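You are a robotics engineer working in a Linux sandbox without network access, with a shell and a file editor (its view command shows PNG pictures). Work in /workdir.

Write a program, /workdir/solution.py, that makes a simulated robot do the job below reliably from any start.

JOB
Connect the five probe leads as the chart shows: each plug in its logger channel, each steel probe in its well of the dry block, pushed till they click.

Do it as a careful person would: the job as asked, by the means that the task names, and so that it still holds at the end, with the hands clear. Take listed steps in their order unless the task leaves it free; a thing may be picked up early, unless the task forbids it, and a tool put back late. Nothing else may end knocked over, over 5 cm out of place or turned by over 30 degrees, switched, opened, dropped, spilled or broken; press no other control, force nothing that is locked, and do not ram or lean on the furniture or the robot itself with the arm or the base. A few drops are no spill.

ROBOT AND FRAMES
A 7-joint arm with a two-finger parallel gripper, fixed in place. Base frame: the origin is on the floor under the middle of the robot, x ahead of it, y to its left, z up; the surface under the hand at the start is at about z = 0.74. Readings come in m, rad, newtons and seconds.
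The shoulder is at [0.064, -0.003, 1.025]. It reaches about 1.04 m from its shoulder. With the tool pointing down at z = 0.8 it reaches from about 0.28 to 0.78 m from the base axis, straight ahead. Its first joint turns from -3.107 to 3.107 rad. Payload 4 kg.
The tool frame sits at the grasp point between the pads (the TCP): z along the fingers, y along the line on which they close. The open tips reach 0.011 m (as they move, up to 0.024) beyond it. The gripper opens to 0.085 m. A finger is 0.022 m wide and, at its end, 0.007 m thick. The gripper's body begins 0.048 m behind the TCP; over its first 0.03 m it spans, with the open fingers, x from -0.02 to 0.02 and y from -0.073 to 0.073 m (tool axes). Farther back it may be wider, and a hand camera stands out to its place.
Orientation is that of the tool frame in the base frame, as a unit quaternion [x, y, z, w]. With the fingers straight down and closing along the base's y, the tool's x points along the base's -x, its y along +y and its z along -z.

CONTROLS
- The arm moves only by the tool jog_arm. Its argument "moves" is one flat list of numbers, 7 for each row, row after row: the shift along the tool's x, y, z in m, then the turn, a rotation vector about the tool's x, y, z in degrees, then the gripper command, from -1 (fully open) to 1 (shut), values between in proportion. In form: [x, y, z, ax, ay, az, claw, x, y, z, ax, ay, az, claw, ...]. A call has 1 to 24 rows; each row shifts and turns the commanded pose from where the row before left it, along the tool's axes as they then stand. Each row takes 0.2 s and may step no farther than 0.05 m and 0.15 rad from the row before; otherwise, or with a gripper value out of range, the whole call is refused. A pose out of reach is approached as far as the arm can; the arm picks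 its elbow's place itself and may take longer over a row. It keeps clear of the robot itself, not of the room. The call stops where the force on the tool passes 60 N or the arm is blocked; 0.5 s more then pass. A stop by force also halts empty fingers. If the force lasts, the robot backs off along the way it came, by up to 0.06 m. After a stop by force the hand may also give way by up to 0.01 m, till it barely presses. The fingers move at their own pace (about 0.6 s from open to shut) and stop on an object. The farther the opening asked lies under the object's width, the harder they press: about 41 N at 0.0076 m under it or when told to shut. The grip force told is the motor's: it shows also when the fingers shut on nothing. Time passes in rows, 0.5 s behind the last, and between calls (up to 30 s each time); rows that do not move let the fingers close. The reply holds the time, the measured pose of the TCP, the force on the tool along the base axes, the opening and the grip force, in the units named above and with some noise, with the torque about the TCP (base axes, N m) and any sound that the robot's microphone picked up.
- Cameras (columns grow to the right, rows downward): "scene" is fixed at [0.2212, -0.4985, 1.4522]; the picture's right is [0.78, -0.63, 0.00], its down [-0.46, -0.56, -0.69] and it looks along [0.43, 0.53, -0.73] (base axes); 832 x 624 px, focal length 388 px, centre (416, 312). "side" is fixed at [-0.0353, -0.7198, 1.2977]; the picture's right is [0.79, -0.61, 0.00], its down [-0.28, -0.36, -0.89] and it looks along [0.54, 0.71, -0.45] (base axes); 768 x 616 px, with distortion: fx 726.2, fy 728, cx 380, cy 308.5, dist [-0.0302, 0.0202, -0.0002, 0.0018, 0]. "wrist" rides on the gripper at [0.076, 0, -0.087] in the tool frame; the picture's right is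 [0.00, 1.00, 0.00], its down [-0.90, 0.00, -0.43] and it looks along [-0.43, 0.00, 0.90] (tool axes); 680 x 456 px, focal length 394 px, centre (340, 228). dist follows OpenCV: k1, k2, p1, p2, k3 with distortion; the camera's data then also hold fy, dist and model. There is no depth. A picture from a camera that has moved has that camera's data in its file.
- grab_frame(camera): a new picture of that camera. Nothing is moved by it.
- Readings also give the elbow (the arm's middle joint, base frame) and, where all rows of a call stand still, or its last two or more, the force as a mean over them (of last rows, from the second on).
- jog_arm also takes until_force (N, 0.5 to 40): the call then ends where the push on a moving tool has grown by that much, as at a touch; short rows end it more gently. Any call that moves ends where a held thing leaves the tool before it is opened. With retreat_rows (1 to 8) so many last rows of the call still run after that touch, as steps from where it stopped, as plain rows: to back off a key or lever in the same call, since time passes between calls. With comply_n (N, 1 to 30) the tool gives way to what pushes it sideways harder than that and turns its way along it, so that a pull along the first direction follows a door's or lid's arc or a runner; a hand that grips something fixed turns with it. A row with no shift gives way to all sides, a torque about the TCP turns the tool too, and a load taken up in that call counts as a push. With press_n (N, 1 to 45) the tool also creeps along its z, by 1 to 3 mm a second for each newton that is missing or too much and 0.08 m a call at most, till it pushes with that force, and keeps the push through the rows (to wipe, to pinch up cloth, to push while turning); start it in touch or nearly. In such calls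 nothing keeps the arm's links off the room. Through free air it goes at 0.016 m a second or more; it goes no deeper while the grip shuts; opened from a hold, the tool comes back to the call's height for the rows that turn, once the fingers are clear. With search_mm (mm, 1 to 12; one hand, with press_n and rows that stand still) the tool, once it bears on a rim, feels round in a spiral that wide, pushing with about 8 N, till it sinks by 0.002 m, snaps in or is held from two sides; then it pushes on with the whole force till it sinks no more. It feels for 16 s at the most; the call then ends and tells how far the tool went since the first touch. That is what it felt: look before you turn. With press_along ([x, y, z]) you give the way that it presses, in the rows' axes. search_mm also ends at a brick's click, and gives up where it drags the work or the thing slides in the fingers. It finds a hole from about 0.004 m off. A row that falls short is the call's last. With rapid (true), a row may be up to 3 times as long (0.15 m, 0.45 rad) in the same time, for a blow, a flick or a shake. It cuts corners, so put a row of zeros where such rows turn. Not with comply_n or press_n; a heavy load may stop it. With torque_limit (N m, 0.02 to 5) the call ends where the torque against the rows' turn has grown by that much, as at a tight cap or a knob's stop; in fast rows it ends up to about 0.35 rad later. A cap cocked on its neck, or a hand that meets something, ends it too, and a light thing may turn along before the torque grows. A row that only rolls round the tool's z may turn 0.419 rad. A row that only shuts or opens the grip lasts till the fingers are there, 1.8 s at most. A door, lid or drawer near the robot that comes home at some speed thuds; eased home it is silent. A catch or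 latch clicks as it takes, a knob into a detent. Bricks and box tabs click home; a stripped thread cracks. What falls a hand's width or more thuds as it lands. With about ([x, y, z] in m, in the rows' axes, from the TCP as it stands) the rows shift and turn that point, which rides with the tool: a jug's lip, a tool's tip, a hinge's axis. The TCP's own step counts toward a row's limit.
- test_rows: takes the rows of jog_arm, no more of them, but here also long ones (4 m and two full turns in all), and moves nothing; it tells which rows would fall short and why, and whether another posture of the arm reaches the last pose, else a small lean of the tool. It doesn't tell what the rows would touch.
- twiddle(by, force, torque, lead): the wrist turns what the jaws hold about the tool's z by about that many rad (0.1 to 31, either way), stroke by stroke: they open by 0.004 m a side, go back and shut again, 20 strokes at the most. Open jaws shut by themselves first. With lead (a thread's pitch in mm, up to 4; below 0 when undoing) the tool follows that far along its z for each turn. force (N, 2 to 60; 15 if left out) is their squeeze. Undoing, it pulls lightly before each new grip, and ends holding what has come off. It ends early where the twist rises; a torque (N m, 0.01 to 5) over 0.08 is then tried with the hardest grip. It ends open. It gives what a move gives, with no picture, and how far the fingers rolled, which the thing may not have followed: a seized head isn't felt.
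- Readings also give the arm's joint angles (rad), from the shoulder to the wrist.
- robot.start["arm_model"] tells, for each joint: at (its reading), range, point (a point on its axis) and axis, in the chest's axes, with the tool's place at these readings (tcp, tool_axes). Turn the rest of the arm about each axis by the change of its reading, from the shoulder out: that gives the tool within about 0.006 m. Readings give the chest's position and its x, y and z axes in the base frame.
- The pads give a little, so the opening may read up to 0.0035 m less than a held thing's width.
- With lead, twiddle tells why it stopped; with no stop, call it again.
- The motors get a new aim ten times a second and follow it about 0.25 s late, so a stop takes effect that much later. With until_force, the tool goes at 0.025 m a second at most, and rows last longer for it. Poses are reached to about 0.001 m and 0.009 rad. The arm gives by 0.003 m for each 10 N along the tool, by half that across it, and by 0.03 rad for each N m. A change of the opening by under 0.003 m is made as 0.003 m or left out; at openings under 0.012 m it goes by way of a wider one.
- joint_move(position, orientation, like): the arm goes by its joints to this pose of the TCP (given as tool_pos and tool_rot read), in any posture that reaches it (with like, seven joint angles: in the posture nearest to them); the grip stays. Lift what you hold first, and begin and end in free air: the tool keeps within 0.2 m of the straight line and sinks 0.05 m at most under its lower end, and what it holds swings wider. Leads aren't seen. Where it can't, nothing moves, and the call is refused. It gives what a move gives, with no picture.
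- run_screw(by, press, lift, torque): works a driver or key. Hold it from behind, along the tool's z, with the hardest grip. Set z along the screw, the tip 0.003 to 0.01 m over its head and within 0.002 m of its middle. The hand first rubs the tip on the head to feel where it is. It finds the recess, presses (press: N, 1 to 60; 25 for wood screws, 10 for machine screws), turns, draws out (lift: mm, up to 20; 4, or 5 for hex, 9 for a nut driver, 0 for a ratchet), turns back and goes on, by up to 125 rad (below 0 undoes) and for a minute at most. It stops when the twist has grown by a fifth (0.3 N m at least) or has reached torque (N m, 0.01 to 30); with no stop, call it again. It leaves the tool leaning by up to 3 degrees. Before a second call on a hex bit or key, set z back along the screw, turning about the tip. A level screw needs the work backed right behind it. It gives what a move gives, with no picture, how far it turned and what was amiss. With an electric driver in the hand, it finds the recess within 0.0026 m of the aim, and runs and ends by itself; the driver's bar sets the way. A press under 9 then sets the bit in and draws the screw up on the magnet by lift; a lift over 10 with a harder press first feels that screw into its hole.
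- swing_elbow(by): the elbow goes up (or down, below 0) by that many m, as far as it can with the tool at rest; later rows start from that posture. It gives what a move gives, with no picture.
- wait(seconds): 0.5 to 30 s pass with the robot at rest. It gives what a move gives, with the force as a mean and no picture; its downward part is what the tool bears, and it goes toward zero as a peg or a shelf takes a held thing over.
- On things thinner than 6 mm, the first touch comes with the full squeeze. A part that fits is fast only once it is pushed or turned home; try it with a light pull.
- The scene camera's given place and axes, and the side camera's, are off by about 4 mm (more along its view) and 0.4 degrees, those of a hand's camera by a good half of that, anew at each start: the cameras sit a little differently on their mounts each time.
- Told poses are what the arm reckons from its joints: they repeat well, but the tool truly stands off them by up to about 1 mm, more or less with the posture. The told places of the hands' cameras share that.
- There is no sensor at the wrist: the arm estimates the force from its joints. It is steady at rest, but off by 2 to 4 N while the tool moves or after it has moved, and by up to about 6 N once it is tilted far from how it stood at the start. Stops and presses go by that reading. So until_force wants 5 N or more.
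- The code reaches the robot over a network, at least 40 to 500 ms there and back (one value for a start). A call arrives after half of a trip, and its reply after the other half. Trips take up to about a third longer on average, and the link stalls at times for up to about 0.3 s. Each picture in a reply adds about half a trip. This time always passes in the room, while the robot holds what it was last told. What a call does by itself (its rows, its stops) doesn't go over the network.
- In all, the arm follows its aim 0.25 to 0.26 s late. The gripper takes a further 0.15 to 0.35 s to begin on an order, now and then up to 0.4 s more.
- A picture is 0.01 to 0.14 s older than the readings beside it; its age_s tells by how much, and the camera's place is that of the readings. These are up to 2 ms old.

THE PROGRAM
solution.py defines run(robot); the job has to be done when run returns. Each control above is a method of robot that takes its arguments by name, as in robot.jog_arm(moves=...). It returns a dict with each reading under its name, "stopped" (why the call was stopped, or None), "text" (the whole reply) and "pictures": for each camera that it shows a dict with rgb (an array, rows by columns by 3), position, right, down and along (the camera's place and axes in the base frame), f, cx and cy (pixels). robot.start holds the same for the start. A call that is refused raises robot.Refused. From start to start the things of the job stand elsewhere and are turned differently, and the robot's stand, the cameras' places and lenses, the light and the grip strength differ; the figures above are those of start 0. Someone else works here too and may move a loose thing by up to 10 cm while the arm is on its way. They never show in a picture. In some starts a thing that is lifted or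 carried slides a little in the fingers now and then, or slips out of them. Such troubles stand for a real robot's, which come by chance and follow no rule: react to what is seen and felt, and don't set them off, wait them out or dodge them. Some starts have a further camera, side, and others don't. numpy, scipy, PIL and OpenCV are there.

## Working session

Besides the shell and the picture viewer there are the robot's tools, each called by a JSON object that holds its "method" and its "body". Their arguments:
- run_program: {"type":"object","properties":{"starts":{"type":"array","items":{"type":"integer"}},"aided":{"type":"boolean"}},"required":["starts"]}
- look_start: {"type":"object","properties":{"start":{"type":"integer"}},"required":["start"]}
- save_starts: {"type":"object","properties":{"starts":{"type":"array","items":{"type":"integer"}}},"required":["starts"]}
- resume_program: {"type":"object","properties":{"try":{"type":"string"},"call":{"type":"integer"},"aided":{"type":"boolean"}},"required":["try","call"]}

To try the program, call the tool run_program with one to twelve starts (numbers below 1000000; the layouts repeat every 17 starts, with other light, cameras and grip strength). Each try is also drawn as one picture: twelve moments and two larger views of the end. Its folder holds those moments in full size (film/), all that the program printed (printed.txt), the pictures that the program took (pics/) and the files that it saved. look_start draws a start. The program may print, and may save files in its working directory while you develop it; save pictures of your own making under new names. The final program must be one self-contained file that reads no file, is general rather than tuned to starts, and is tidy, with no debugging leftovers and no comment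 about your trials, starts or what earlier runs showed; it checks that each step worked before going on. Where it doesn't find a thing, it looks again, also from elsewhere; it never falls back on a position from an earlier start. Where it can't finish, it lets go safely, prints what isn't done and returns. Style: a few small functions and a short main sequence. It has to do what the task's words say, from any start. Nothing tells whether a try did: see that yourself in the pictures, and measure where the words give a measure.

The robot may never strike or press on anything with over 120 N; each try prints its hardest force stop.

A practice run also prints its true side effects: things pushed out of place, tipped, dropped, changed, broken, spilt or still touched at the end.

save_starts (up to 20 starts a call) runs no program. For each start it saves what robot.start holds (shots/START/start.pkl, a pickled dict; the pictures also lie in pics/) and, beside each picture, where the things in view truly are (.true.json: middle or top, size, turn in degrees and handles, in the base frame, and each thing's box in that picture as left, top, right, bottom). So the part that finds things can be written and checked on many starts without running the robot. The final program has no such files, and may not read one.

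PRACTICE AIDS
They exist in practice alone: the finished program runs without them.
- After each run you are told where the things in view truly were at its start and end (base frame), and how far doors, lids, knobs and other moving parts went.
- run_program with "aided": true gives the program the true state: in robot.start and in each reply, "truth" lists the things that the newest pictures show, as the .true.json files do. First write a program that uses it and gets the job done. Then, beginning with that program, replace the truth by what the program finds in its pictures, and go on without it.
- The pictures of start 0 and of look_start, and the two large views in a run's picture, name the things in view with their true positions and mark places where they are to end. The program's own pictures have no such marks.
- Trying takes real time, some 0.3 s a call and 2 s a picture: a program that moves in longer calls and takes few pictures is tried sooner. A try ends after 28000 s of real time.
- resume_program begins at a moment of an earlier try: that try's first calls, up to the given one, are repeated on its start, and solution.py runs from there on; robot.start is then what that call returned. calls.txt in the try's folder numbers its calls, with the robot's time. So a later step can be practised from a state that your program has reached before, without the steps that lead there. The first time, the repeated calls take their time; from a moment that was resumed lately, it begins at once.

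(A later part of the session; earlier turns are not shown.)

```bash
cd /workdir && ls -la . src && cat build.py S.py last.sh
```

```text
.:
total 192
drwxr-xr-x  8 agent agent  4096 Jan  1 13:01 .
drwxr-xr-x 22 root  root   4096 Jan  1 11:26 ..
-rw-r--r--  1 agent agent   146 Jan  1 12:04 S.py
-rw-r--r--  1 agent agent 27570 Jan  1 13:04 _s.py
-rw-r--r--  1 agent agent   270 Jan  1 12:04 build.py
-rw-r--r--  1 agent agent  4972 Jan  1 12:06 cal.pkl
-rw-r--r--  1 agent agent  4775 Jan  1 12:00 collect.py
-rw-r--r--  1 agent agent   472 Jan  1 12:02 data.py
-rw-r--r--  1 agent agent   884 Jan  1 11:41 geo.py
-rwxr-xr-x  1 agent agent    57 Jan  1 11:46 last.sh
-rw-r--r--  1 agent agent  3209 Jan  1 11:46 lib0.py
-rw-r--r--  1 agent agent   621 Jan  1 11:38 mont.py
-rw-r--r--  1 agent agent  1210 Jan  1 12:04 mounts.pkl
-rw-r--r--  1 agent agent   946 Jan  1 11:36 ov.py
drwxr-xr-x  2 agent agent  4096 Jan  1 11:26 pics
-rw-r--r--  1 agent agent   456 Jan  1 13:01 pv.py
drwxr-xr-x 31 agent agent  4096 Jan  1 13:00 runs
drwxr-xr-x 19 agent agent  4096 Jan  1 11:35 shots
-rw-r--r--  1 agent agent 27104 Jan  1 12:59 solution.py
drwxr-xr-x  2 agent agent  4096 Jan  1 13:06 src
drwxr-xr-x  3 agent agent  4096 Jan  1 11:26 start0
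-rw-r--r--  1 agent agent  1265 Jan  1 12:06 t_box.py
-rw-r--r--  1 agent agent   980 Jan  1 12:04 t_cal.py
-rw-r--r--  1 agent agent  1656 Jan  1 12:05 t_col.py
-rw-r--r--  1 agent agent   577 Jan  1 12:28 t_crop.py
-rw-r--r--  1 agent agent  1803 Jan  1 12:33 t_end.py
-rw-r--r--  1 agent agent  1269 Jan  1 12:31 t_top.py
-rw-r--r--  1 agent agent  1174 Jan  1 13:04 t_x.py
drwxr-xr-x  2 agent agent  4096 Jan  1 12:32 v
-rw-r--r--  1 agent agent   942 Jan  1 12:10 x1.py
-rw-r--r--  1 agent agent   694 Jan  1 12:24 x2.py
-rw-r--r--  1 agent agent   786 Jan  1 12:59 x3.py
-rw-r--r--  1 agent agent  3274 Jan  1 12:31 xlib.py

src:
total 64
drwxr-xr-x 2 agent agent 4096 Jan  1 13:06 .
drwxr-xr-x 8 agent agent 4096 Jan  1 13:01 ..
-rw-r--r-- 1 agent agent 2849 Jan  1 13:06 a_base.py
-rw-r--r-- 1 agent agent 1652 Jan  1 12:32 a_hand.py
-rw-r--r-- 1 agent agent 5004 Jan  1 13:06 b_view.py
-rw-r--r-- 1 agent agent 5485 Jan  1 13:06 c_boxes.py
-rw-r--r-- 1 agent agent 5456 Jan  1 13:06 d_ends.py
-rw-r--r-- 1 agent agent 4359 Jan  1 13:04 e_chart.py
-rw-r--r-- 1 agent agent 6012 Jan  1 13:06 f_arm.py
-rw-r--r-- 1 agent agent 7096 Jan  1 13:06 g_bench.py
import glob,sys
def source(): return '\n\n\n'.join(open(f).read().strip('\n') for f in sorted(glob.glob('/workdir/src/*.py')))+'\n'
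if __name__=='__main__':
    s=source()
    for f in sys.argv[1:]: s+='\n\n'+open(f).read()
    open('/workdir/solution.py','w').write(s)
from build import source
open('/workdir/_s.py','w').write(source())
from _s import *
np.set_printoptions(precision=4,suppress=True,linewidth=200)
ls -d /workdir/runs/*_start* | sort -V | tail -n ${1:-1}
```

```bash
cd /workdir && cat src/a_base.py src/a_hand.py src/b_view.py src/c_boxes.py
```

```text
"""Connects five probe leads: each plug to its logger channel, each probe to its dry block well.

The hand camera finds the two boxes and the lead ends. An end is gripped by its barrel from above, with the
camera on the cable side, so that pin and socket can both be seen between the fingers.
Lengths are in metres and angles in radians.
"""
from dataclasses import dataclass, replace
from itertools import permutations, product

import cv2
import numpy as np
from scipy.ndimage import map_coordinates
from scipy.optimize import least_squares, minimize
from scipy.spatial.transform import Rotation

TABLE = 0.74
UP = np.array([0.0, 0.0, 1.0])
COLOURS = ("red", "yellow", "green", "blue", "white")

BARREL_LENGTH, BARREL_RADIUS, BOOT_LENGTH, PIN_RADIUS = 0.030, 0.007, 0.010, 0.003
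PIN_LENGTH = {"plug": 0.010, "probe": 0.040}
CABLE_LENGTH, CABLE_RADIUS = 0.44, 0.00175

BOX_WIDTH, BOX_DEPTH = 0.2, 0.1
BOX_HEIGHT = {"plug": 0.087, "probe": 0.102}
SOCKET_Z, SOCKET_PITCH, SOCKET_RADIUS = TABLE + 0.042, 0.04, 0.0032

CHART_WIDTH, CHART_HEIGHT, CHART_FOOT, CHART_SLOPE = 0.42, 0.30, 0.006, np.radians(60)
CHART_ROWS, CHART_COLUMN, BAR_LENGTH = 0.222 - 0.03 * np.arange(5), 0.137, 0.193

CLEAR_HEIGHT, HANG_HEIGHT = TABLE + 0.31, TABLE + 0.56
HANG_OFFSET = 0.06
GRIP_BEHIND, GRIP_TILT = 0.02, 0.14

CAMERA_PLACE = np.array([0.0755, 0.0, -0.0868])
CAMERA_AXES = np.array([[0.0, 1.0, 0.0], [-0.90283, 0.0, -0.43], [-0.43, 0.0, 0.90283]])


# ---------------------------------------------------------------- geometry

def unit(v):
    return v / np.linalg.norm(v, axis=-1, keepdims=True)


def heading(yaw, pitch=0.0):
    return np.array([np.cos(yaw) * np.cos(pitch), np.sin(yaw) * np.cos(pitch), np.sin(pitch)])


def left_of(yaw):
    return heading(yaw + np.pi / 2)


def yaw_of(v):
    return np.arctan2(v[1], v[0])


def nearest_turn(angle, to):
    return to + (angle - to + np.pi) % (2 * np.pi) - np.pi


def at_height(point, z):
    return np.concatenate([np.asarray(point)[..., :2], np.full(np.shape(point)[:-1] + (1,), z)], axis=-1)


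def flat_distance(a, b):
    return np.linalg.norm((np.asarray(a) - b)[..., :2], axis=-1)


def sample(image, uv):
    return map_coordinates(image, [uv[..., 1], uv[..., 0]], order=1, mode="nearest")


def blur(image, sigma):
    return cv2.GaussianBlur(image, (0, 0), sigma)


def ramp(x, low, high):
    return np.clip((x - low) / (high - low), 0, 1)


def climb(score, start, steps):
    """The nearby maximum of score, and the score there."""
    start, steps = np.asarray(start, float), np.asarray(steps, float)
    simplex = np.vstack([np.zeros(len(steps)), np.eye(len(steps))])
    best = minimize(lambda u: -score(start + u * steps), simplex[0], method="Nelder-Mead",
                    options={"initial_simplex": simplex, "xatol": 0.02, "fatol": 1e-4})
    return start + best.x * steps, -best.fun
# ---------------------------------------------------------------- the hand's shape

def finger_reach(opening):
    return np.interp(opening, [0.026, 0.055, 0.085], [0.024, 0.020, 0.011])


def hand_parts(opening):
    """The hand as convex parts in the tool frame, each given by two level rectangles (x0, x1, y0, y1, z)."""
    gap, tip, knuckle = opening / 2, finger_reach(opening), np.interp(opening, [0.024, 0.085], [0.065, 0.074])
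    finger = [[(-0.011, 0.011, gap, gap + 0.007, tip), (-0.012, 0.012, gap, gap + 0.014, tip - 0.039)],
              [(-0.02, 0.02, gap + 0.002, gap + 0.014, tip - 0.039), (-0.02, 0.02, 0.005, 0.02, -0.08)],
              [(-0.014, 0.014, gap + 0.003, gap + 0.029, tip - 0.044), (-0.014, 0.014, 0.02, knuckle, -0.065)],
              [(-0.02, 0.02, 0.02, knuckle, -0.065), (-0.038, 0.038, 0, 0.05, -0.095)]]
    body = [[(-0.038, 0.038, -0.038, 0.038, -0.095), (-0.048, 0.048, -0.048, 0.048, -0.3)],
            [(-0.057, -0.035, -0.017, 0.017, z) for z in (-0.082, -0.115)],
            [(0.063, 0.098, -0.017, 0.017, z) for z in (-0.082, -0.118)],
            [(0.035, 0.08, -0.045, 0.045, z) for z in (-0.135, -0.165)]]
    parts = np.array([[[(x, y, r[4]) for x, y in ((r[0], r[2]), (r[1], r[2]), (r[1], r[3]), (r[0], r[3]))] for r in part]
                      for part in finger + finger + body])
    parts[:len(finger), ..., 1] *= -1
    return parts


def hand_points(opening):
    """Points along the edges of the hand's parts, in the tool frame."""
    rings = np.linspace(*hand_parts(opening).swapaxes(0, 1), 6)
    return np.linspace(rings, np.roll(rings, 1, axis=2), 3, endpoint=False).reshape(-1, 3)
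# ---------------------------------------------------------------- pictures

@dataclass
class Lens:
    """What is learnt about the hand camera: its shift and turn on the mount, and the colour of the table in it."""
    mount: np.ndarray
    table_colour: np.ndarray


class View:
    """A picture of the hand camera, with the tool's pose."""
    HUES = {"red": (30, 18), "yellow": (76, 14), "green": (168, 25), "blue": (256, 11), "teal": (233, 10)}

    def __init__(self, picture, lens, opening):
        self.rgb = picture["rgb"].astype(np.float32)
        self.grey = self.rgb.mean(axis=2)
        self.f, self.centre = picture["f"], np.array([picture["cx"], picture["cy"]]) - 0.5
        told = np.array([picture["right"], picture["down"], picture["along"]])
        self.tool_axes = Rotation.from_matrix(told.T @ CAMERA_AXES).as_matrix()
        self.tool_place = picture["position"] - self.tool_axes @ CAMERA_PLACE
        self.opening = opening
        self.use(lens)

    def use(self, lens):
        self.lens, self.masks = lens, {}
        self.place = self.from_tool(CAMERA_PLACE + lens.mount[:3])
        self.axes = Rotation.from_rotvec(lens.mount[3:]).as_matrix() @ CAMERA_AXES @ self.tool_axes.T
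        return self

    def from_tool(self, points):
        return self.tool_place + points @ self.tool_axes.T

    def project(self, points):
        q = (points - self.place) @ self.axes.T
        return q[..., :2] / np.maximum(q[..., 2:], 1e-3) * self.f + self.centre

    def ray(self, uv):
        xy = (np.asarray(uv, float) - self.centre) / self.f
        return np.concatenate([xy, np.ones_like(xy[..., :1])], axis=-1) @ self.axes

    def on_level(self, uv, z):
        ray = self.ray(uv)
        return self.place + ray * (z - self.place[2]) / np.minimum(ray[..., 2:], -1e-3)

    def pixels_per_metre(self, point):
        return self.f / ((point - self.place) @ self.axes[2])

    def contains(self, uv, margin=0):
        return np.all((uv >= margin) & (uv <= np.array(self.grey.shape[::-1]) - 1 - margin), axis=-1)

    def warp(self, image, points):
        """The image's values at a grid of points in the room; zero outside the picture."""
        uv = self.project(points).astype(np.float32)
        return cv2.remap(image, uv[..., 0], uv[..., 1], cv2.INTER_LINEAR)

    def clear_of(self, solids):
        """1 where the picture shows neither the fingers nor one of the solids (each given by its corners)."""
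        clear = np.ones(self.grey.shape, np.uint8)
        for corners in [*self.from_tool(hand_parts(self.opening)[:8].reshape(-1, 8, 3)), *solids]:
            ahead = np.linspace(corners[:, None], corners, 12).reshape(-1, 3)
            ahead = ahead[(ahead - self.place) @ self.axes[2] > 0.01]
            if len(ahead):
                cv2.fillConvexPoly(clear, cv2.convexHull(np.int32(self.project(ahead))), 0)
        return cv2.erode(clear, np.ones((7, 7)))

    def hue_and_saturation(self):
        if "hue" not in self.masks:
            r, g, b = np.moveaxis(blur(self.rgb, 0.7) / self.lens.table_colour.astype(np.float32), 2, 0)
            u, v = r - g, (r + g - 2 * b) / 3 ** 0.5
            self.masks["hue"] = np.degrees(np.arctan2(v, u)), np.hypot(u, v) / (r + g + b + 0.15)
        return self.masks["hue"]

    def mask(self, colour):
        """How much each pixel shows that colour, from 0 to 1. White is what stands out narrow, bright and pale."""
        if colour not in self.masks:
            hue, saturation = self.hue_and_saturation()
            if colour == "white":
                size = int(0.026 * self.f / (self.place[2] - TABLE)) * 2 + 1
                ground = np.float32(cv2.medianBlur(np.uint8(self.grey), size))
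                self.masks[colour] = ramp(blur(self.grey, 0.7) / (ground + 5), 1.05, 1.4) * ramp(saturation, 0.14, 0.09)
            else:
                middle, width = self.HUES[colour]
                off = np.abs((hue - middle + 180) % 360 - 180)
                self.masks[colour] = ramp(saturation, 0.06, 0.22) * ramp(off, width + 5, width - 5)
        return self.masks[colour]

    def table_likeness(self):
        if "table" not in self.masks:
            ratios = blur(self.rgb, 1.5) / self.lens.table_colour.astype(np.float32)
            self.masks["table"] = ramp(self.hue_and_saturation()[1], 0.09, 0.04) * ramp(ratios.mean(axis=2), 0.45, 0.75)
        return self.masks["table"]


def table_colour(views):
    """The typical colour of the greyish, well lit pixels."""
    rgb = np.vstack([blur(v.rgb, 2)[:270:4, ::4].reshape(-1, 3) for v in views])
    grey = rgb.mean(axis=1)
    return np.median(rgb[(grey > 75) & (grey < 190) & (np.ptp(rgb, axis=1) < 0.35 * grey)], axis=0)


def grid(origin, across, along, half_across, half_along, step):
    """Points in rows and columns round origin; columns run across."""
    a, b = (np.arange(-round(h / step), round(h / step) + 1) * step for h in (half_across, half_along))
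    return origin + a[None, :, None] * across + b[:, None, None] * along
# ---------------------------------------------------------------- the logger and the dry block

@dataclass
class Box:
    """The logger (takes plugs) or the dry block (takes probes): its middle socket and the way that pins go in."""
    takes: str
    middle: np.ndarray
    yaw: float

    def socket(self, index):
        return self.middle + np.multiply.outer(2 - np.asarray(index), left_of(self.yaw)) * SOCKET_PITCH

    def moved(self, change):
        return Box(self.takes, self.middle + [change[0], change[1], 0], self.yaw + change[2])

    def corners(self, margin=0.0):
        return np.array([at_height(self.middle + heading(self.yaw) * a + left_of(self.yaw) * b, z)
                         for a in (-margin, BOX_DEPTH + margin)
                         for b in (-BOX_WIDTH / 2 - margin, BOX_WIDTH / 2 + margin)
                         for z in (TABLE, TABLE + BOX_HEIGHT[self.takes] + margin)])

    def distance(self, points):
        offset = points - self.middle
        gaps = np.stack([np.abs(offset @ heading(self.yaw) - BOX_DEPTH / 2) - BOX_DEPTH / 2,
                         np.abs(offset @ left_of(self.yaw)) - BOX_WIDTH / 2,
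                         points[..., 2] - TABLE - BOX_HEIGHT[self.takes]], axis=-1)
        return np.linalg.norm(np.maximum(gaps, 0), axis=-1) + np.minimum(gaps.max(axis=-1), 0)


def find_teal_patch(views):
    """Roughly where the dry block stands, or None."""
    points = grid(np.array([0.3, 0.1, TABLE + 0.07]), heading(0), left_of(0), 0.6, 0.8, 0.005)
    teal = blur(sum(v.warp(v.mask("teal"), points) for v in views), 8) * (flat_distance(points, 0) < 0.85)
    return points.reshape(-1, 3)[teal.argmax()] if teal.max() > 0.2 else None


def teal_share(view, box):
    face = grid(box.middle + 0.035 * UP, left_of(box.yaw), UP, 0.09, 0.015, 0.003)
    return view.warp(view.mask("teal"), face).mean()


def hole_map(view, points, step):
    """How much each point of a level grid looks like a dark spot with a plain, lighter ring round it."""
    image = blur(view.warp(view.grey, points), 0.0008 / step)
    turns = np.arange(12) * np.pi / 6
    shifts = np.round(0.0058 / step * np.c_[np.cos(turns), np.sin(turns)]).astype(int)
    ring = np.array([np.roll(image, s, axis=(0, 1)) for s in shifts])
    low, high = ring.min(axis=0), ring.max(axis=0)
    return np.clip((low - image - 0.3 * (high - low)) / (low + 10), 0, 0.2)


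def find_socket_row(views, takes, near, radius):
    """The box whose five sockets show best within radius of near, or None."""
    step = 0.001
    points = grid(at_height(near, SOCKET_Z), heading(0), left_of(0), radius + 0.1, radius + 0.1, step)
    spots = [blur(cv2.dilate(hole_map(v, points, step), np.ones((5, 5))), 1.2) for v in views]
    spots = np.max(spots, axis=0) + np.mean(spots, axis=0)
    allowed = flat_distance(points, near) < radius
    best, found = 0.3, None
    for yaw in yaw_of(near) + np.radians(np.arange(-60, 60)):
        shifts = np.round(np.outer(np.arange(-2, 3), left_of(yaw)[1::-1]) * SOCKET_PITCH / step).astype(int)
        votes = sum(np.sqrt(np.roll(spots, s, axis=(0, 1)) * 0.1) for s in shifts) * allowed
        if votes.max() > best:
            best, found = votes.max(), Box(takes, points.reshape(-1, 3)[votes.argmax()], yaw)
    return found


def find_hole(view, place, yaw, reach):
    """The pixel of the empty socket that lies within reach of place, or None."""
    step, rim = 0.00025, 0.0055
    points = grid(place, left_of(yaw), UP, rim + reach, rim + reach, step)
    if not view.contains(view.project(points)).all():
        return None
    radii = np.linalg.norm(grid(np.zeros(3), heading(0), UP, rim, rim, step), axis=2)
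    disc = blur(np.float32(radii > SOCKET_RADIUS), 0.7 / view.pixels_per_metre(place) / step)
    match = cv2.matchTemplate(blur(view.warp(view.grey, points), 1), disc, cv2.TM_CCOEFF_NORMED)
    row, column = np.unravel_index(match.argmax(), match.shape)
    if match.max() < 0.75 or not (0 < row < len(match) - 1 and 0 < column < len(match) - 1):
        return None
    near = match[row - 1:row + 2, column - 1:column + 2]
    peak = [index + (a - c) / (2 * (a - 2 * b + c)) for index, (a, b, c) in ((column, near[1]), (row, near[:, 1]))]
    across, up = (np.array(peak) - (len(match) - 1) / 2) * step
    return view.project(place + across * left_of(yaw) + up * UP)


def sightings(views, box, reach):
    """(view, socket number, pixel) for each empty socket that a view shows from in front."""
    found = []
    for view in views:
        for index in range(5):
            if unit(box.socket(index) - view.place) @ heading(box.yaw) > 0.35:
                pixel = find_hole(view, box.socket(index), box.yaw, reach)
                if pixel is not None:
                    found.append((view, index, pixel))
    return found


def adjust(boxes, seen, lens):
    """The boxes' poses and the camera's seat that explain the sightings (one list a box) best."""
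    def unpack(x):
        return [box.moved(x[6 + 3 * i:9 + 3 * i]) for i, box in enumerate(boxes)], replace(lens, mount=x[:6])

    def misses(x):
        trial_boxes, trial_lens = unpack(x)
        pixels = [view.use(trial_lens).project(box.socket(index)) - pixel
                  for box, found in zip(trial_boxes, seen) for view, index, pixel in found]
        return np.concatenate(pixels + [x[:3] / 0.003, x[3:6] / 0.003])

    return unpack(least_squares(misses, np.r_[lens.mount, np.zeros(3 * len(boxes))], loss="soft_l1", x_scale=0.001).x)
```

```bash
cd /workdir && cat src/d_ends.py src/e_chart.py
```

```text
# ---------------------------------------------------------------- the ends of the leads

@dataclass
class End:
    """A plug or probe: the middle of its barrel, the way that its pin points, and how much a long pin showed."""
    colour: str
    middle: np.ndarray
    yaw: float
    quality: float = 0.0
    long_pin: tuple = ()

    def distance(self, points):
        """From the barrel's axis, as seen from above."""
        along = np.clip((points - self.middle) @ heading(self.yaw), -BARREL_LENGTH / 2, BARREL_LENGTH / 2)
        return flat_distance(points - np.multiply.outer(along, heading(self.yaw)), self.middle)


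def outline(view, middle, axis):
    """Points on a barrel's outline as the view sees it, and the way outward at each."""
    ray = unit(middle - view.place)
    side, forward = unit(np.cross(axis, ray)), unit(axis - (axis @ ray) * ray)
    bulge = np.cross(side, axis) * -np.sign(axis @ ray)
    points = [middle + along * axis + sign * BARREL_RADIUS * side
              for sign in (1, -1) for along in np.linspace(-0.011, 0.011, 5)]
    for sign, offsets in ((1, (-0.6, -0.2, 0.2, 0.6)), (-1, (-0.85, -0.75, 0.75, 0.85))):
        points += [middle + sign * (BARREL_LENGTH / 2 * axis + 0.0055 * (u * side + np.sqrt(1 - u * u) * bulge))
                   for u in offsets]
    return np.array(points), np.repeat([side, -side, forward, -forward], [5, 5, 4, 4], axis=0)


def outline_contrast(view, mask, middle, axis):
    points, outward = outline(view, middle, axis)
    inside, outside = (sample(mask, view.project(points + gap * outward)) for gap in (-0.002, 0.002))
    return np.mean(inside - outside)


def boot_darkness(view, colour, middle, yaw):
    points = grid(middle - heading(yaw) * (BARREL_LENGTH / 2 + 0.006), left_of(yaw), heading(yaw), 0.008, 0.002, 0.002)
    grey, coloured = (view.warp(image, points).mean(axis=0) for image in (view.grey, view.mask(colour)))
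    return (1 - grey[3:6].mean() / (grey[[0, -1]].mean() + 1)) * (1 - coloured[3:6].mean())


def cable_contrast(view, colour, middle, yaw):
    """How well a thin line of that colour shows just behind the boot."""
    behind = middle - heading(yaw) * (BARREL_LENGTH / 2 + BOOT_LENGTH + 0.007)
    across = view.warp(view.mask(colour), grid(behind, left_of(yaw), heading(yaw), 0.007, 0.004, 0.001)).mean(axis=0)
    return across[4:11].max() - across[[0, -1]].min()


def long_pin_contrast(view, clear, middle, yaw):
    """How much a stripe stands out where only a probe's pin reaches: one value, or none if that is not in view."""
    points = grid(middle + heading(yaw) * (BARREL_LENGTH / 2 + 0.026), left_of(yaw), heading(yaw), 0.007, 0.01, 0.001)
    if not view.warp(clear, points).all():
        return ()
    across = np.median(view.warp(view.grey, points), axis=0)
    coloured = max(np.median(view.warp(view.mask(c), points), axis=0).max() for c in COLOURS[:4])
    stripe = np.std(across - np.linspace(across[0], across[-1], len(across))) / (across.mean() + 10)
    return (stripe,) if coloured < 0.3 else ()


def fit_end(view, colour, middle, yaw):
    """The end that lies about there, at that height, or None."""
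    scale = view.pixels_per_metre(middle)
    mask = blur(view.mask(colour), 0.001 * scale)
    (x, y, yaw), contrast = climb(lambda p: outline_contrast(view, mask, at_height(p, middle[2]), heading(p[2])),
                                  [middle[0], middle[1], yaw], [0.002, 0.002, 0.1])
    middle = np.array([x, y, middle[2]])
    darkness, cable = boot_darkness(view, colour, middle, yaw), cable_contrast(view, colour, middle, yaw)
    if contrast < np.interp(scale, [800, 1600], [0.42, 0.55]) or darkness < 0.08 or darkness + cable < 0.5:
        return None
    return End(colour, middle, yaw, contrast * min(darkness + cable, 1) * scale)


def find_ends(view, colour, clear, z=TABLE + BARREL_RADIUS):
    """The ends of that colour which lie with their middles at height z, in the clear part of the picture."""
    thickness = cv2.distanceTransform(np.uint8(view.mask(colour) > 0.4) * clear, cv2.DIST_L2, 5)
    pixels = np.argwhere(thickness > 2)[:, ::-1]
    seeds = view.on_level(pixels, z)
    radii = thickness[thickness > 2] / view.pixels_per_metre(seeds)
    patches = cv2.connectedComponents(np.uint8(thickness > 2))[1][thickness > 2]
    fitting = (radii > 0.0038) & ~np.isin(patches, patches[radii > 0.016])
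    fitting &= np.linalg.norm(seeds - view.place, axis=1) < 0.72
    seeds = seeds[fitting][np.argsort(np.abs(radii[fitting] - BARREL_RADIUS))]
    mask, found = blur(view.mask(colour), 1.5), []
    for _ in range(12):
        if not len(seeds):
            break
        middle = seeds[flat_distance(seeds, seeds[0]) < 0.011].mean(axis=0)
        seeds = seeds[flat_distance(seeds, seeds[0]) > 0.011]
        contrast, yaw = max((outline_contrast(view, mask, middle, heading(y)), y) for y in np.arange(12) * np.pi / 12)
        fits = [fit_end(view, colour, middle, yaw + turn) for turn in (0, np.pi) if contrast > 0.2]
        end = max(filter(None, fits), key=lambda fit: fit.quality, default=None)
        if end and all(flat_distance(end.middle, other.middle) > 0.011 for other in found):
            seeds = seeds[end.distance(seeds) > BARREL_RADIUS]
            if view.warp(clear, grid(end.middle, left_of(end.yaw), heading(end.yaw), 0.005, 0.02, 0.005)).all():
                found.append(replace(end, long_pin=long_pin_contrast(view, clear, end.middle, end.yaw)))
    return found
# ---------------------------------------------------------------- the chart

@dataclass
class Chart:
    """The leaning board: the middle of its lower edge, and the way that its reader faces."""
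    foot: np.ndarray
    yaw: float

    def at(self, right, up):
        return self.foot - right * left_of(self.yaw) + up * heading(self.yaw, CHART_SLOPE)

    def corners(self):
        return np.array([self.at(side * CHART_WIDTH / 2, up) for side in (-1, 1) for up in (0, CHART_HEIGHT)])

    def distance(self, points):
        """From the board and the space under it, where its stand is."""
        offset = points - self.foot
        return np.max([offset @ heading(self.yaw, CHART_SLOPE + np.pi / 2), -offset @ heading(self.yaw),
                       np.abs(offset @ left_of(self.yaw)) - CHART_WIDTH / 2,
                       points[..., 2] - self.at(0, CHART_HEIGHT)[2]], axis=0)


def find_bar(view, colour):
    """The row of that colour's bar and the chart that it lies on, or None. The bar's length tells its distance."""
    filled = cv2.morphologyEx(np.uint8(view.mask(colour) > 0.5), cv2.MORPH_CLOSE, np.ones((5, 5)))
    for contour in cv2.findContours(filled, cv2.RETR_EXTERNAL, cv2.CHAIN_APPROX_SIMPLE)[0]:
        middle, (length, width), angle = cv2.minAreaRect(contour)
        if length < width:
            length, width, angle = width, length, angle + 90
        ends = middle + np.outer([-0.5, 0.5], heading(np.radians(angle))[:2]) * (length + 0.5)
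        if length < 80 or not 5 < length / (width + 1) < 14 or not view.contains(ends, 5).all():
            continue
        rays = view.ray(ends) / -view.ray(ends)[:, 2:]
        ends = view.place + rays * BAR_LENGTH / np.linalg.norm(rays[1] - rays[0])
        ups = CHART_ROWS - (ends[0, 2] - TABLE - CHART_FOOT) / np.sin(CHART_SLOPE)
        row = np.abs(ups).argmin()
        if abs(ups[row]) < 0.012 and cv2.contourArea(contour) > 0.6 * length * width:
            yaw = yaw_of(ends[1] - ends[0]) + np.pi / 2
            yaw += np.pi * (heading(yaw) @ (ends[0] - view.place) < 0)
            foot = ends.mean(axis=0) - CHART_ROWS[row] * heading(yaw, CHART_SLOPE)
            return row, Chart(at_height(foot, TABLE + CHART_FOOT), yaw)
    return None


def glyph(character):
    """The character in narrow bold print, at two pixels a millimetre."""
    canvas = np.zeros((200, 200), np.uint8)
    cv2.putText(canvas, character, (40, 150), cv2.FONT_HERSHEY_SIMPLEX, 5, 1, 1)
    x, y, width, height = cv2.boundingRect(canvas)
    strokes = cv2.resize(np.float32(canvas[y:y + height, x:x + width]), (round(16 * width / 70), 38), interpolation=cv2.INTER_AREA)
    margin = 36 - strokes.shape[1]
    strokes = np.pad(np.float32(strokes > 0), ((7, 7), (margin // 2, margin - margin // 2)))
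    return blur(cv2.dilate(strokes, cv2.getStructuringElement(cv2.MORPH_ELLIPSE, (7, 7))), 1.5)


def read_column(view, chart, right, characters):
    """For each row, which of the characters stands in that column; None if that is in doubt."""
    scores = []
    for up in CHART_ROWS:
        points = grid(chart.at(right, up), -left_of(chart.yaw), -heading(chart.yaw, CHART_SLOPE), 0.017, 0.017, 0.0005)
        if not view.warp(view.clear_of([]), points[12:-12, 12:-12]).all():
            return None
        ink = -view.warp(view.grey, points)
        scores.append([cv2.matchTemplate(ink, glyph(c), cv2.TM_CCOEFF_NORMED).max() for c in characters])
    ranked = sorted((np.array(scores)[range(5), order].sum(), order) for order in permutations(range(5)))
    return ranked[-1][1] if ranked[-1][0] > max(2.5, ranked[-2][0] + 0.04) else None


def read_chart(view):
    """The chart and the socket number for each (colour, "plug" or "probe"), or None."""
    bars = [find_bar(view, colour) for colour in COLOURS[:4]]
    if None in bars or len({row for row, _ in bars}) < 4:
        return None
    rows, charts = zip(*bars)
    rows += tuple(set(range(5)) - set(rows))
    chart = Chart(np.mean([c.foot for c in charts], axis=0), yaw_of(sum(heading(c.yaw) for c in charts)))
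    columns = {"plug": read_column(view, chart, -CHART_COLUMN, "12345"),
               "probe": read_column(view, chart, CHART_COLUMN, "ABCDE")}
    if None in columns.values():
        return None
    return chart, {(colour, kind): columns[kind][row] for colour, row in zip(COLOURS, rows) for kind in columns}
```

```bash
cd /workdir && cat src/f_arm.py src/g_bench.py
```

```text
# ---------------------------------------------------------------- the arm

@dataclass
class Pose:
    """The tool: its -x points along yaw, tilt leans the fingers that way and roll turns them about that line."""
    place: np.ndarray
    yaw: float
    tilt: float = 0.0
    roll: float = 0.0

    @staticmethod
    def of(place, axes, near):
        yaw, roll, lean_back = Rotation.from_matrix(axes * [-1, 1, -1]).as_euler("ZXY")
        return Pose(place, nearest_turn(yaw, near), -lean_back, roll)

    @property
    def axes(self):
        return Rotation.from_euler("ZXY", [self.yaw, self.roll, -self.tilt]).as_matrix() * [-1, 1, -1]

    def shifted(self, by):
        return replace(self, place=self.place + by)

    def at_height(self, z):
        return replace(self, place=at_height(self.place, z))

    def from_tool(self, points):
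        return self.place + points @ self.axes.T


class Mishap(Exception):
    """A step did not work."""


class Arm:
    """The robot's controls in terms of poses. Yaw is counted on through full turns, as the last joint is."""
    UPPER_ARM, FOREARM, WRIST_TO_TOOL = 0.4208, 0.3143, 0.3095

    def __init__(self, robot):
        self.robot, self.reading, self.claw = robot, robot.start, -1.0
        self.shoulder = robot.start["chest position"] + at_height(robot.start["arm_model"]["point"][0], 0)

    @property
    def pose(self):
        place, axes = np.array(self.reading["tool_pos"]), Rotation.from_quat(self.reading["tool_rot"]).as_matrix()
        return Pose.of(place, axes, self.azimuth(place) + self.reading["joint angles"][6] - np.pi)

    @property
    def force(self):
        return np.array(self.reading["wrist_force"])

    @property
    def opening(self):
        return self.reading["opening"]

    def azimuth(self, place):
        return yaw_of(place - self.shoulder)

    def polar(self, radius, azimuth, z):
        return at_height(self.shoulder + radius * heading(azimuth), z)

    def reaches(self, pose):
        """Whether the wrist is within reach, and its bend within range, with the elbow up."""
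        fingers = pose.axes[:, 2]
        wrist = pose.place - self.WRIST_TO_TOOL * fingers - self.shoulder
        span = np.linalg.norm(wrist)
        if not 0.255 < span < 0.722:
            return False
        elbow = np.arccos((span ** 2 + self.FOREARM ** 2 - self.UPPER_ARM ** 2) / (2 * span * self.FOREARM))
        return heading(yaw_of(wrist), np.arcsin(wrist[2] / span) - elbow) @ fingers > np.cos(1.85)

    def leaned(self, pose):
        """The pose, with the fingers leaning away from the shoulder as little as brings it within reach."""
        for lean in np.arange(0, 1.1, 0.02):
            axes = Rotation.from_rotvec(-lean * left_of(self.azimuth(pose.place))).as_matrix() @ pose.axes
            if self.reaches(Pose.of(pose.place, axes, pose.yaw)):
                return Pose.of(pose.place, axes, pose.yaw)
        return pose

    def wound(self, pose, near=None):
        """The pose with the count of turns that suits the last joint, and if that allows, is close to near."""
        def cost(yaw):
            last_joint = yaw - self.azimuth(pose.place) + np.pi
            return 8 * max(abs(last_joint) - 2.9, 0) + 0.4 * abs(yaw - (self.pose.yaw if near is None else near))

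        return replace(pose, yaw=min(pose.yaw + 2 * np.pi * np.arange(-3, 4), key=cost))

    def between(self, start, goal, step, swing=False):
        """Poses a row apart from start to goal: along a straight line, or swinging round the shoulder."""
        ends = np.array([[*p.place, p.yaw, p.tilt, p.roll, flat_distance(p.place, self.shoulder), self.azimuth(p.place)]
                         for p in (start, goal)])
        change = ends[1] - ends[0]
        length = np.linalg.norm([change[2], change[6], change[7] * ends[:, 6].max()] if swing else change[:3])
        count = int(max(length / step, np.abs(change[3:6]).sum() / 0.14)) + 1
        return [Pose(self.polar(v[6], v[7], v[2]) if swing else v[:3], *v[3:6])
                for v in np.linspace(*ends, count + 1)[1:]]

    def jog(self, rows, **options):
        """Runs the rows; False if they were stopped."""
        for first in range(0, len(rows), 24):
            moves = [value for row in rows[first:first + 24] for value in (*map(float, row), self.claw)]
            self.reading = self.robot.jog_arm(moves=moves, **options)
            if self.reading["stopped"]:
                return False
        return True

    def go(self, *goals, step=0.045, **options):
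        """Goes straight through the goals; False if it was stopped."""
        poses = [self.pose]
        for goal in goals:
            poses += self.between(poses[-1], goal, step)
        return self.jog([[*(b.place - a.place) @ a.axes, *Rotation.from_matrix(a.axes.T @ b.axes).as_rotvec(degrees=True)]
                         for a, b in zip(poses, poses[1:])], **options)

    def fly(self, *goals, step=0.04, swing=False):
        """Goes through free air, leaning where the reach asks for it."""
        poses = [self.pose]
        for goal in goals:
            poses += self.between(poses[-1], goal, step, swing)
        if not self.go(*map(self.leaned, poses[1:])):
            raise Mishap(f"the arm was stopped on its way ({self.reading['stopped']})")

    def travel(self, goal):
        """Goes up over everything on the table, round to the goal and down to it."""
        height = max(goal.place[2], CLEAR_HEIGHT)
        if self.pose.place[2] < CLEAR_HEIGHT - 0.01:
            self.fly(self.pose.at_height(CLEAR_HEIGHT))
        self.fly(goal.at_height(height), goal, swing=True)

    def settle(self, goal):
        for _ in range(3):
            if np.abs(self.pose.place - goal.place).max() > 0.0005:
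                self.go(goal)

    def open_to(self, width):
        self.claw = 1 - 2 * float(width) / 0.085
        self.jog([np.zeros(6)])

    def view(self, lens):
        return View(self.robot.grab_frame(camera="wrist")["pictures"]["wrist"], lens, self.opening)
# ---------------------------------------------------------------- looking over the bench

class Bench:
    """What has been found on the table, and which ends are seated so far."""

    def __init__(self):
        self.lens = Lens(np.zeros(6), np.ones(3))
        self.boxes, self.chart, self.wiring, self.edge = {}, None, {}, None
        self.seated, self.views = set(), []

    @property
    def yaw(self):
        return yaw_of(self.boxes["plug"].middle - self.boxes["probe"].middle) - np.pi / 2

    @property
    def facing(self):
        return yaw_of(sum(heading(box.yaw) for box in self.boxes.values()))

    def at(self, left, behind, z=TABLE):
        """A place reckoned from the middle between the two rows of sockets."""
        middle = np.mean([box.middle for box in self.boxes.values()], axis=0)
        return at_height(middle + np.multiply.outer(left, left_of(self.facing)) + np.multiply.outer(behind, heading(self.facing)), z)

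    def socket(self, colour, kind):
        return self.boxes[kind].socket(self.wiring[colour, kind])

    def solids(self):
        return [thing.corners() for thing in (*self.boxes.values(), self.chart)]

    def clearance(self, points):
        return np.min([thing.distance(points) for thing in (*self.boxes.values(), self.chart)], axis=0)

    def inside_edge(self, points):
        place, yaw = self.edge
        return (points - place) @ heading(yaw)


def look_at(arm, bench, point, height, yaw=None, tilt=0.0):
    """A view from that height with the point in the part of the picture above the fingers."""
    yaw = arm.azimuth(point) - 0.4 if yaw is None else yaw
    camera = point - heading(yaw) * (height + 0.087 - point[2]) * np.tan(0.25 + tilt)
    pose = Pose(at_height(camera + heading(yaw) * (0.076 + 0.087 * tilt), height), yaw, tilt)
    radius = max(flat_distance(pose.place, arm.shoulder), 0.28 + 0.3 * tilt)
    arm.travel(arm.wound(replace(pose, place=arm.polar(radius, arm.azimuth(pose.place), height))))
    return arm.view(bench.lens)


def facing_pose(arm, box, ahead, z):
    """A pose in front of a box's sockets that the last joint is at ease with."""
    place = at_height(box.middle - ahead * heading(box.yaw), z)
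    return arm.wound(Pose(place, min(box.yaw, arm.azimuth(place) - 0.3), 0.1))


def find_box(arm, bench, takes, near):
    """Finds a box's sockets round near; returns the views of them."""
    for left, behind in ((0, 0), (0, -0.06), (0.08, 0), (-0.08, 0), (0, 0.08), (0.16, -0.04), (-0.16, -0.04)):
        guess = Box(takes, near + left * left_of(arm.azimuth(near)) + behind * heading(arm.azimuth(near)), arm.azimuth(near))
        arm.travel(facing_pose(arm, guess, 0.07, TABLE + 0.26))
        views = [arm.view(bench.lens)]
        box = find_socket_row(views, takes, guess.middle, 0.11)
        if box and (teal_share(views[0], box) > 0.2) == (takes == "probe"):
            arm.fly(facing_pose(arm, box, 0.05, TABLE + 0.16))
            views.append(arm.view(bench.lens))
            if len({index for _, index, _ in sightings(views, box, 0.007)}) >= 4:
                bench.boxes[takes] = box
                return views
    raise Mishap(f"the sockets for the {takes}s were not found")


def find_boxes(arm, bench):
    """Finds both boxes, and from their sockets how the camera sits on its mount."""
    for radius in (0.33, 0.5):
        views = [look_at(arm, bench, arm.polar(radius + 0.05, azimuth, TABLE), TABLE + 0.38) for azimuth in (1.1, 0.4, -0.3)]
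        bench.lens.table_colour = table_colour(views)
        teal = find_teal_patch(views)
        if teal is not None:
            break
    else:
        raise Mishap("the dry block was not found")
    views += find_box(arm, bench, "probe", at_height(teal - 0.05 * heading(arm.azimuth(teal)), SOCKET_Z))
    views += find_box(arm, bench, "plug", bench.boxes["probe"].socket(-3.6))
    boxes = list(bench.boxes.values())
    for reach in (0.007, 0.003):
        boxes, bench.lens = adjust(boxes, [sightings(views, box, reach) for box in boxes], bench.lens)
        views = [view.use(bench.lens) for view in views]
    bench.boxes = {box.takes: box for box in boxes}


def study_chart(arm, bench):
    for left, behind, height in ((0, 0, 0.33), (0, 0.04, 0.38), (0.07, -0.03, 0.33), (-0.07, -0.03, 0.33),
                                 (0.14, 0, 0.38), (-0.14, 0, 0.38), (0, -0.06, 0.42)):
        yaw = min(bench.facing, arm.azimuth(bench.at(left, behind)) - 0.1)
        place = bench.at(left, behind, TABLE + height) + (bench.facing - yaw) * 0.25 * left_of(yaw)
        arm.travel(arm.wound(Pose(place, yaw, 0.62)))
        found = read_chart(arm.view(bench.lens))
        if found:
            bench.chart, bench.wiring = found
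            return
    raise Mishap("the chart could not be read")


def top_view(bench, image_of, points):
    """The mean, over the views that show each point, of what image_of makes of them; NaN where none does."""
    weights = [view.warp(np.float32(view.clear_of(bench.solids())), points)
               / np.linalg.norm(points - view.place, axis=-1) ** 4 for view in bench.views]
    total = sum(weights)
    return sum(w * view.warp(image_of(view), points) for w, view in zip(weights, bench.views)) / np.where(total, total, np.nan)


def find_front_edge(bench):
    """The line in front of the boxes where the table's colour ends: a place on it and the way inward."""
    best = (-np.inf, None)
    for yaw in bench.facing + np.radians(np.arange(-20, 21, 2)):
        points = grid(bench.at(0, -0.2), left_of(yaw), heading(yaw), 0.45, 0.15, 0.005)
        likeness = top_view(bench, View.table_likeness, points)
        steps = np.nansum(likeness[4:] - likeness[:-4], axis=1)
        best = max(best, (steps.max(), (points[steps.argmax() + 3, 90], yaw)), key=lambda found: found[0])
    return best[1]


def survey(arm, bench, wider=False):
    """Takes new views of the table beside and in front of the boxes."""
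    stations = [(0.36, 0.1), (0.33, -0.08), (0, -0.1), (-0.33, -0.08), (-0.36, 0.1)]
    if wider:
        stations = [(0.4, 0.25), (0.5, 0.05), (0.2, 0.1), (0.15, -0.12), (-0.15, -0.12), (-0.2, 0.1), (-0.5, 0.05), (-0.4, 0.25)]
    if (arm.pose.place - bench.at(0, 0)) @ left_of(bench.facing) < 0:
        stations.reverse()
    arm.open_to(0.085)
    bench.views = [look_at(arm, bench, bench.at(*station), CLEAR_HEIGHT) for station in stations]


def loose_ends(bench, colour, views):
    """The ends of that lead that lie on the table, the clearest first."""
    groups = []
    found = [end for view in views for end in find_ends(view, colour, view.clear_of(bench.solids()))]
    for end in sorted(found, key=lambda e: -e.quality):
        group = next((g for g in groups if flat_distance(g[0].middle, end.middle) < 0.013), None)
        if group:
            group.append(end)
        elif bench.inside_edge(end.middle) > -0.02 and bench.clearance(end.middle) > 0:
            groups.append([end])
    ends = [replace(g[0], quality=sum(e.quality for e in g), long_pin=sum((e.long_pin for e in g), ())) for g in groups]
    return sorted(ends, key=lambda e: -e.quality)
```

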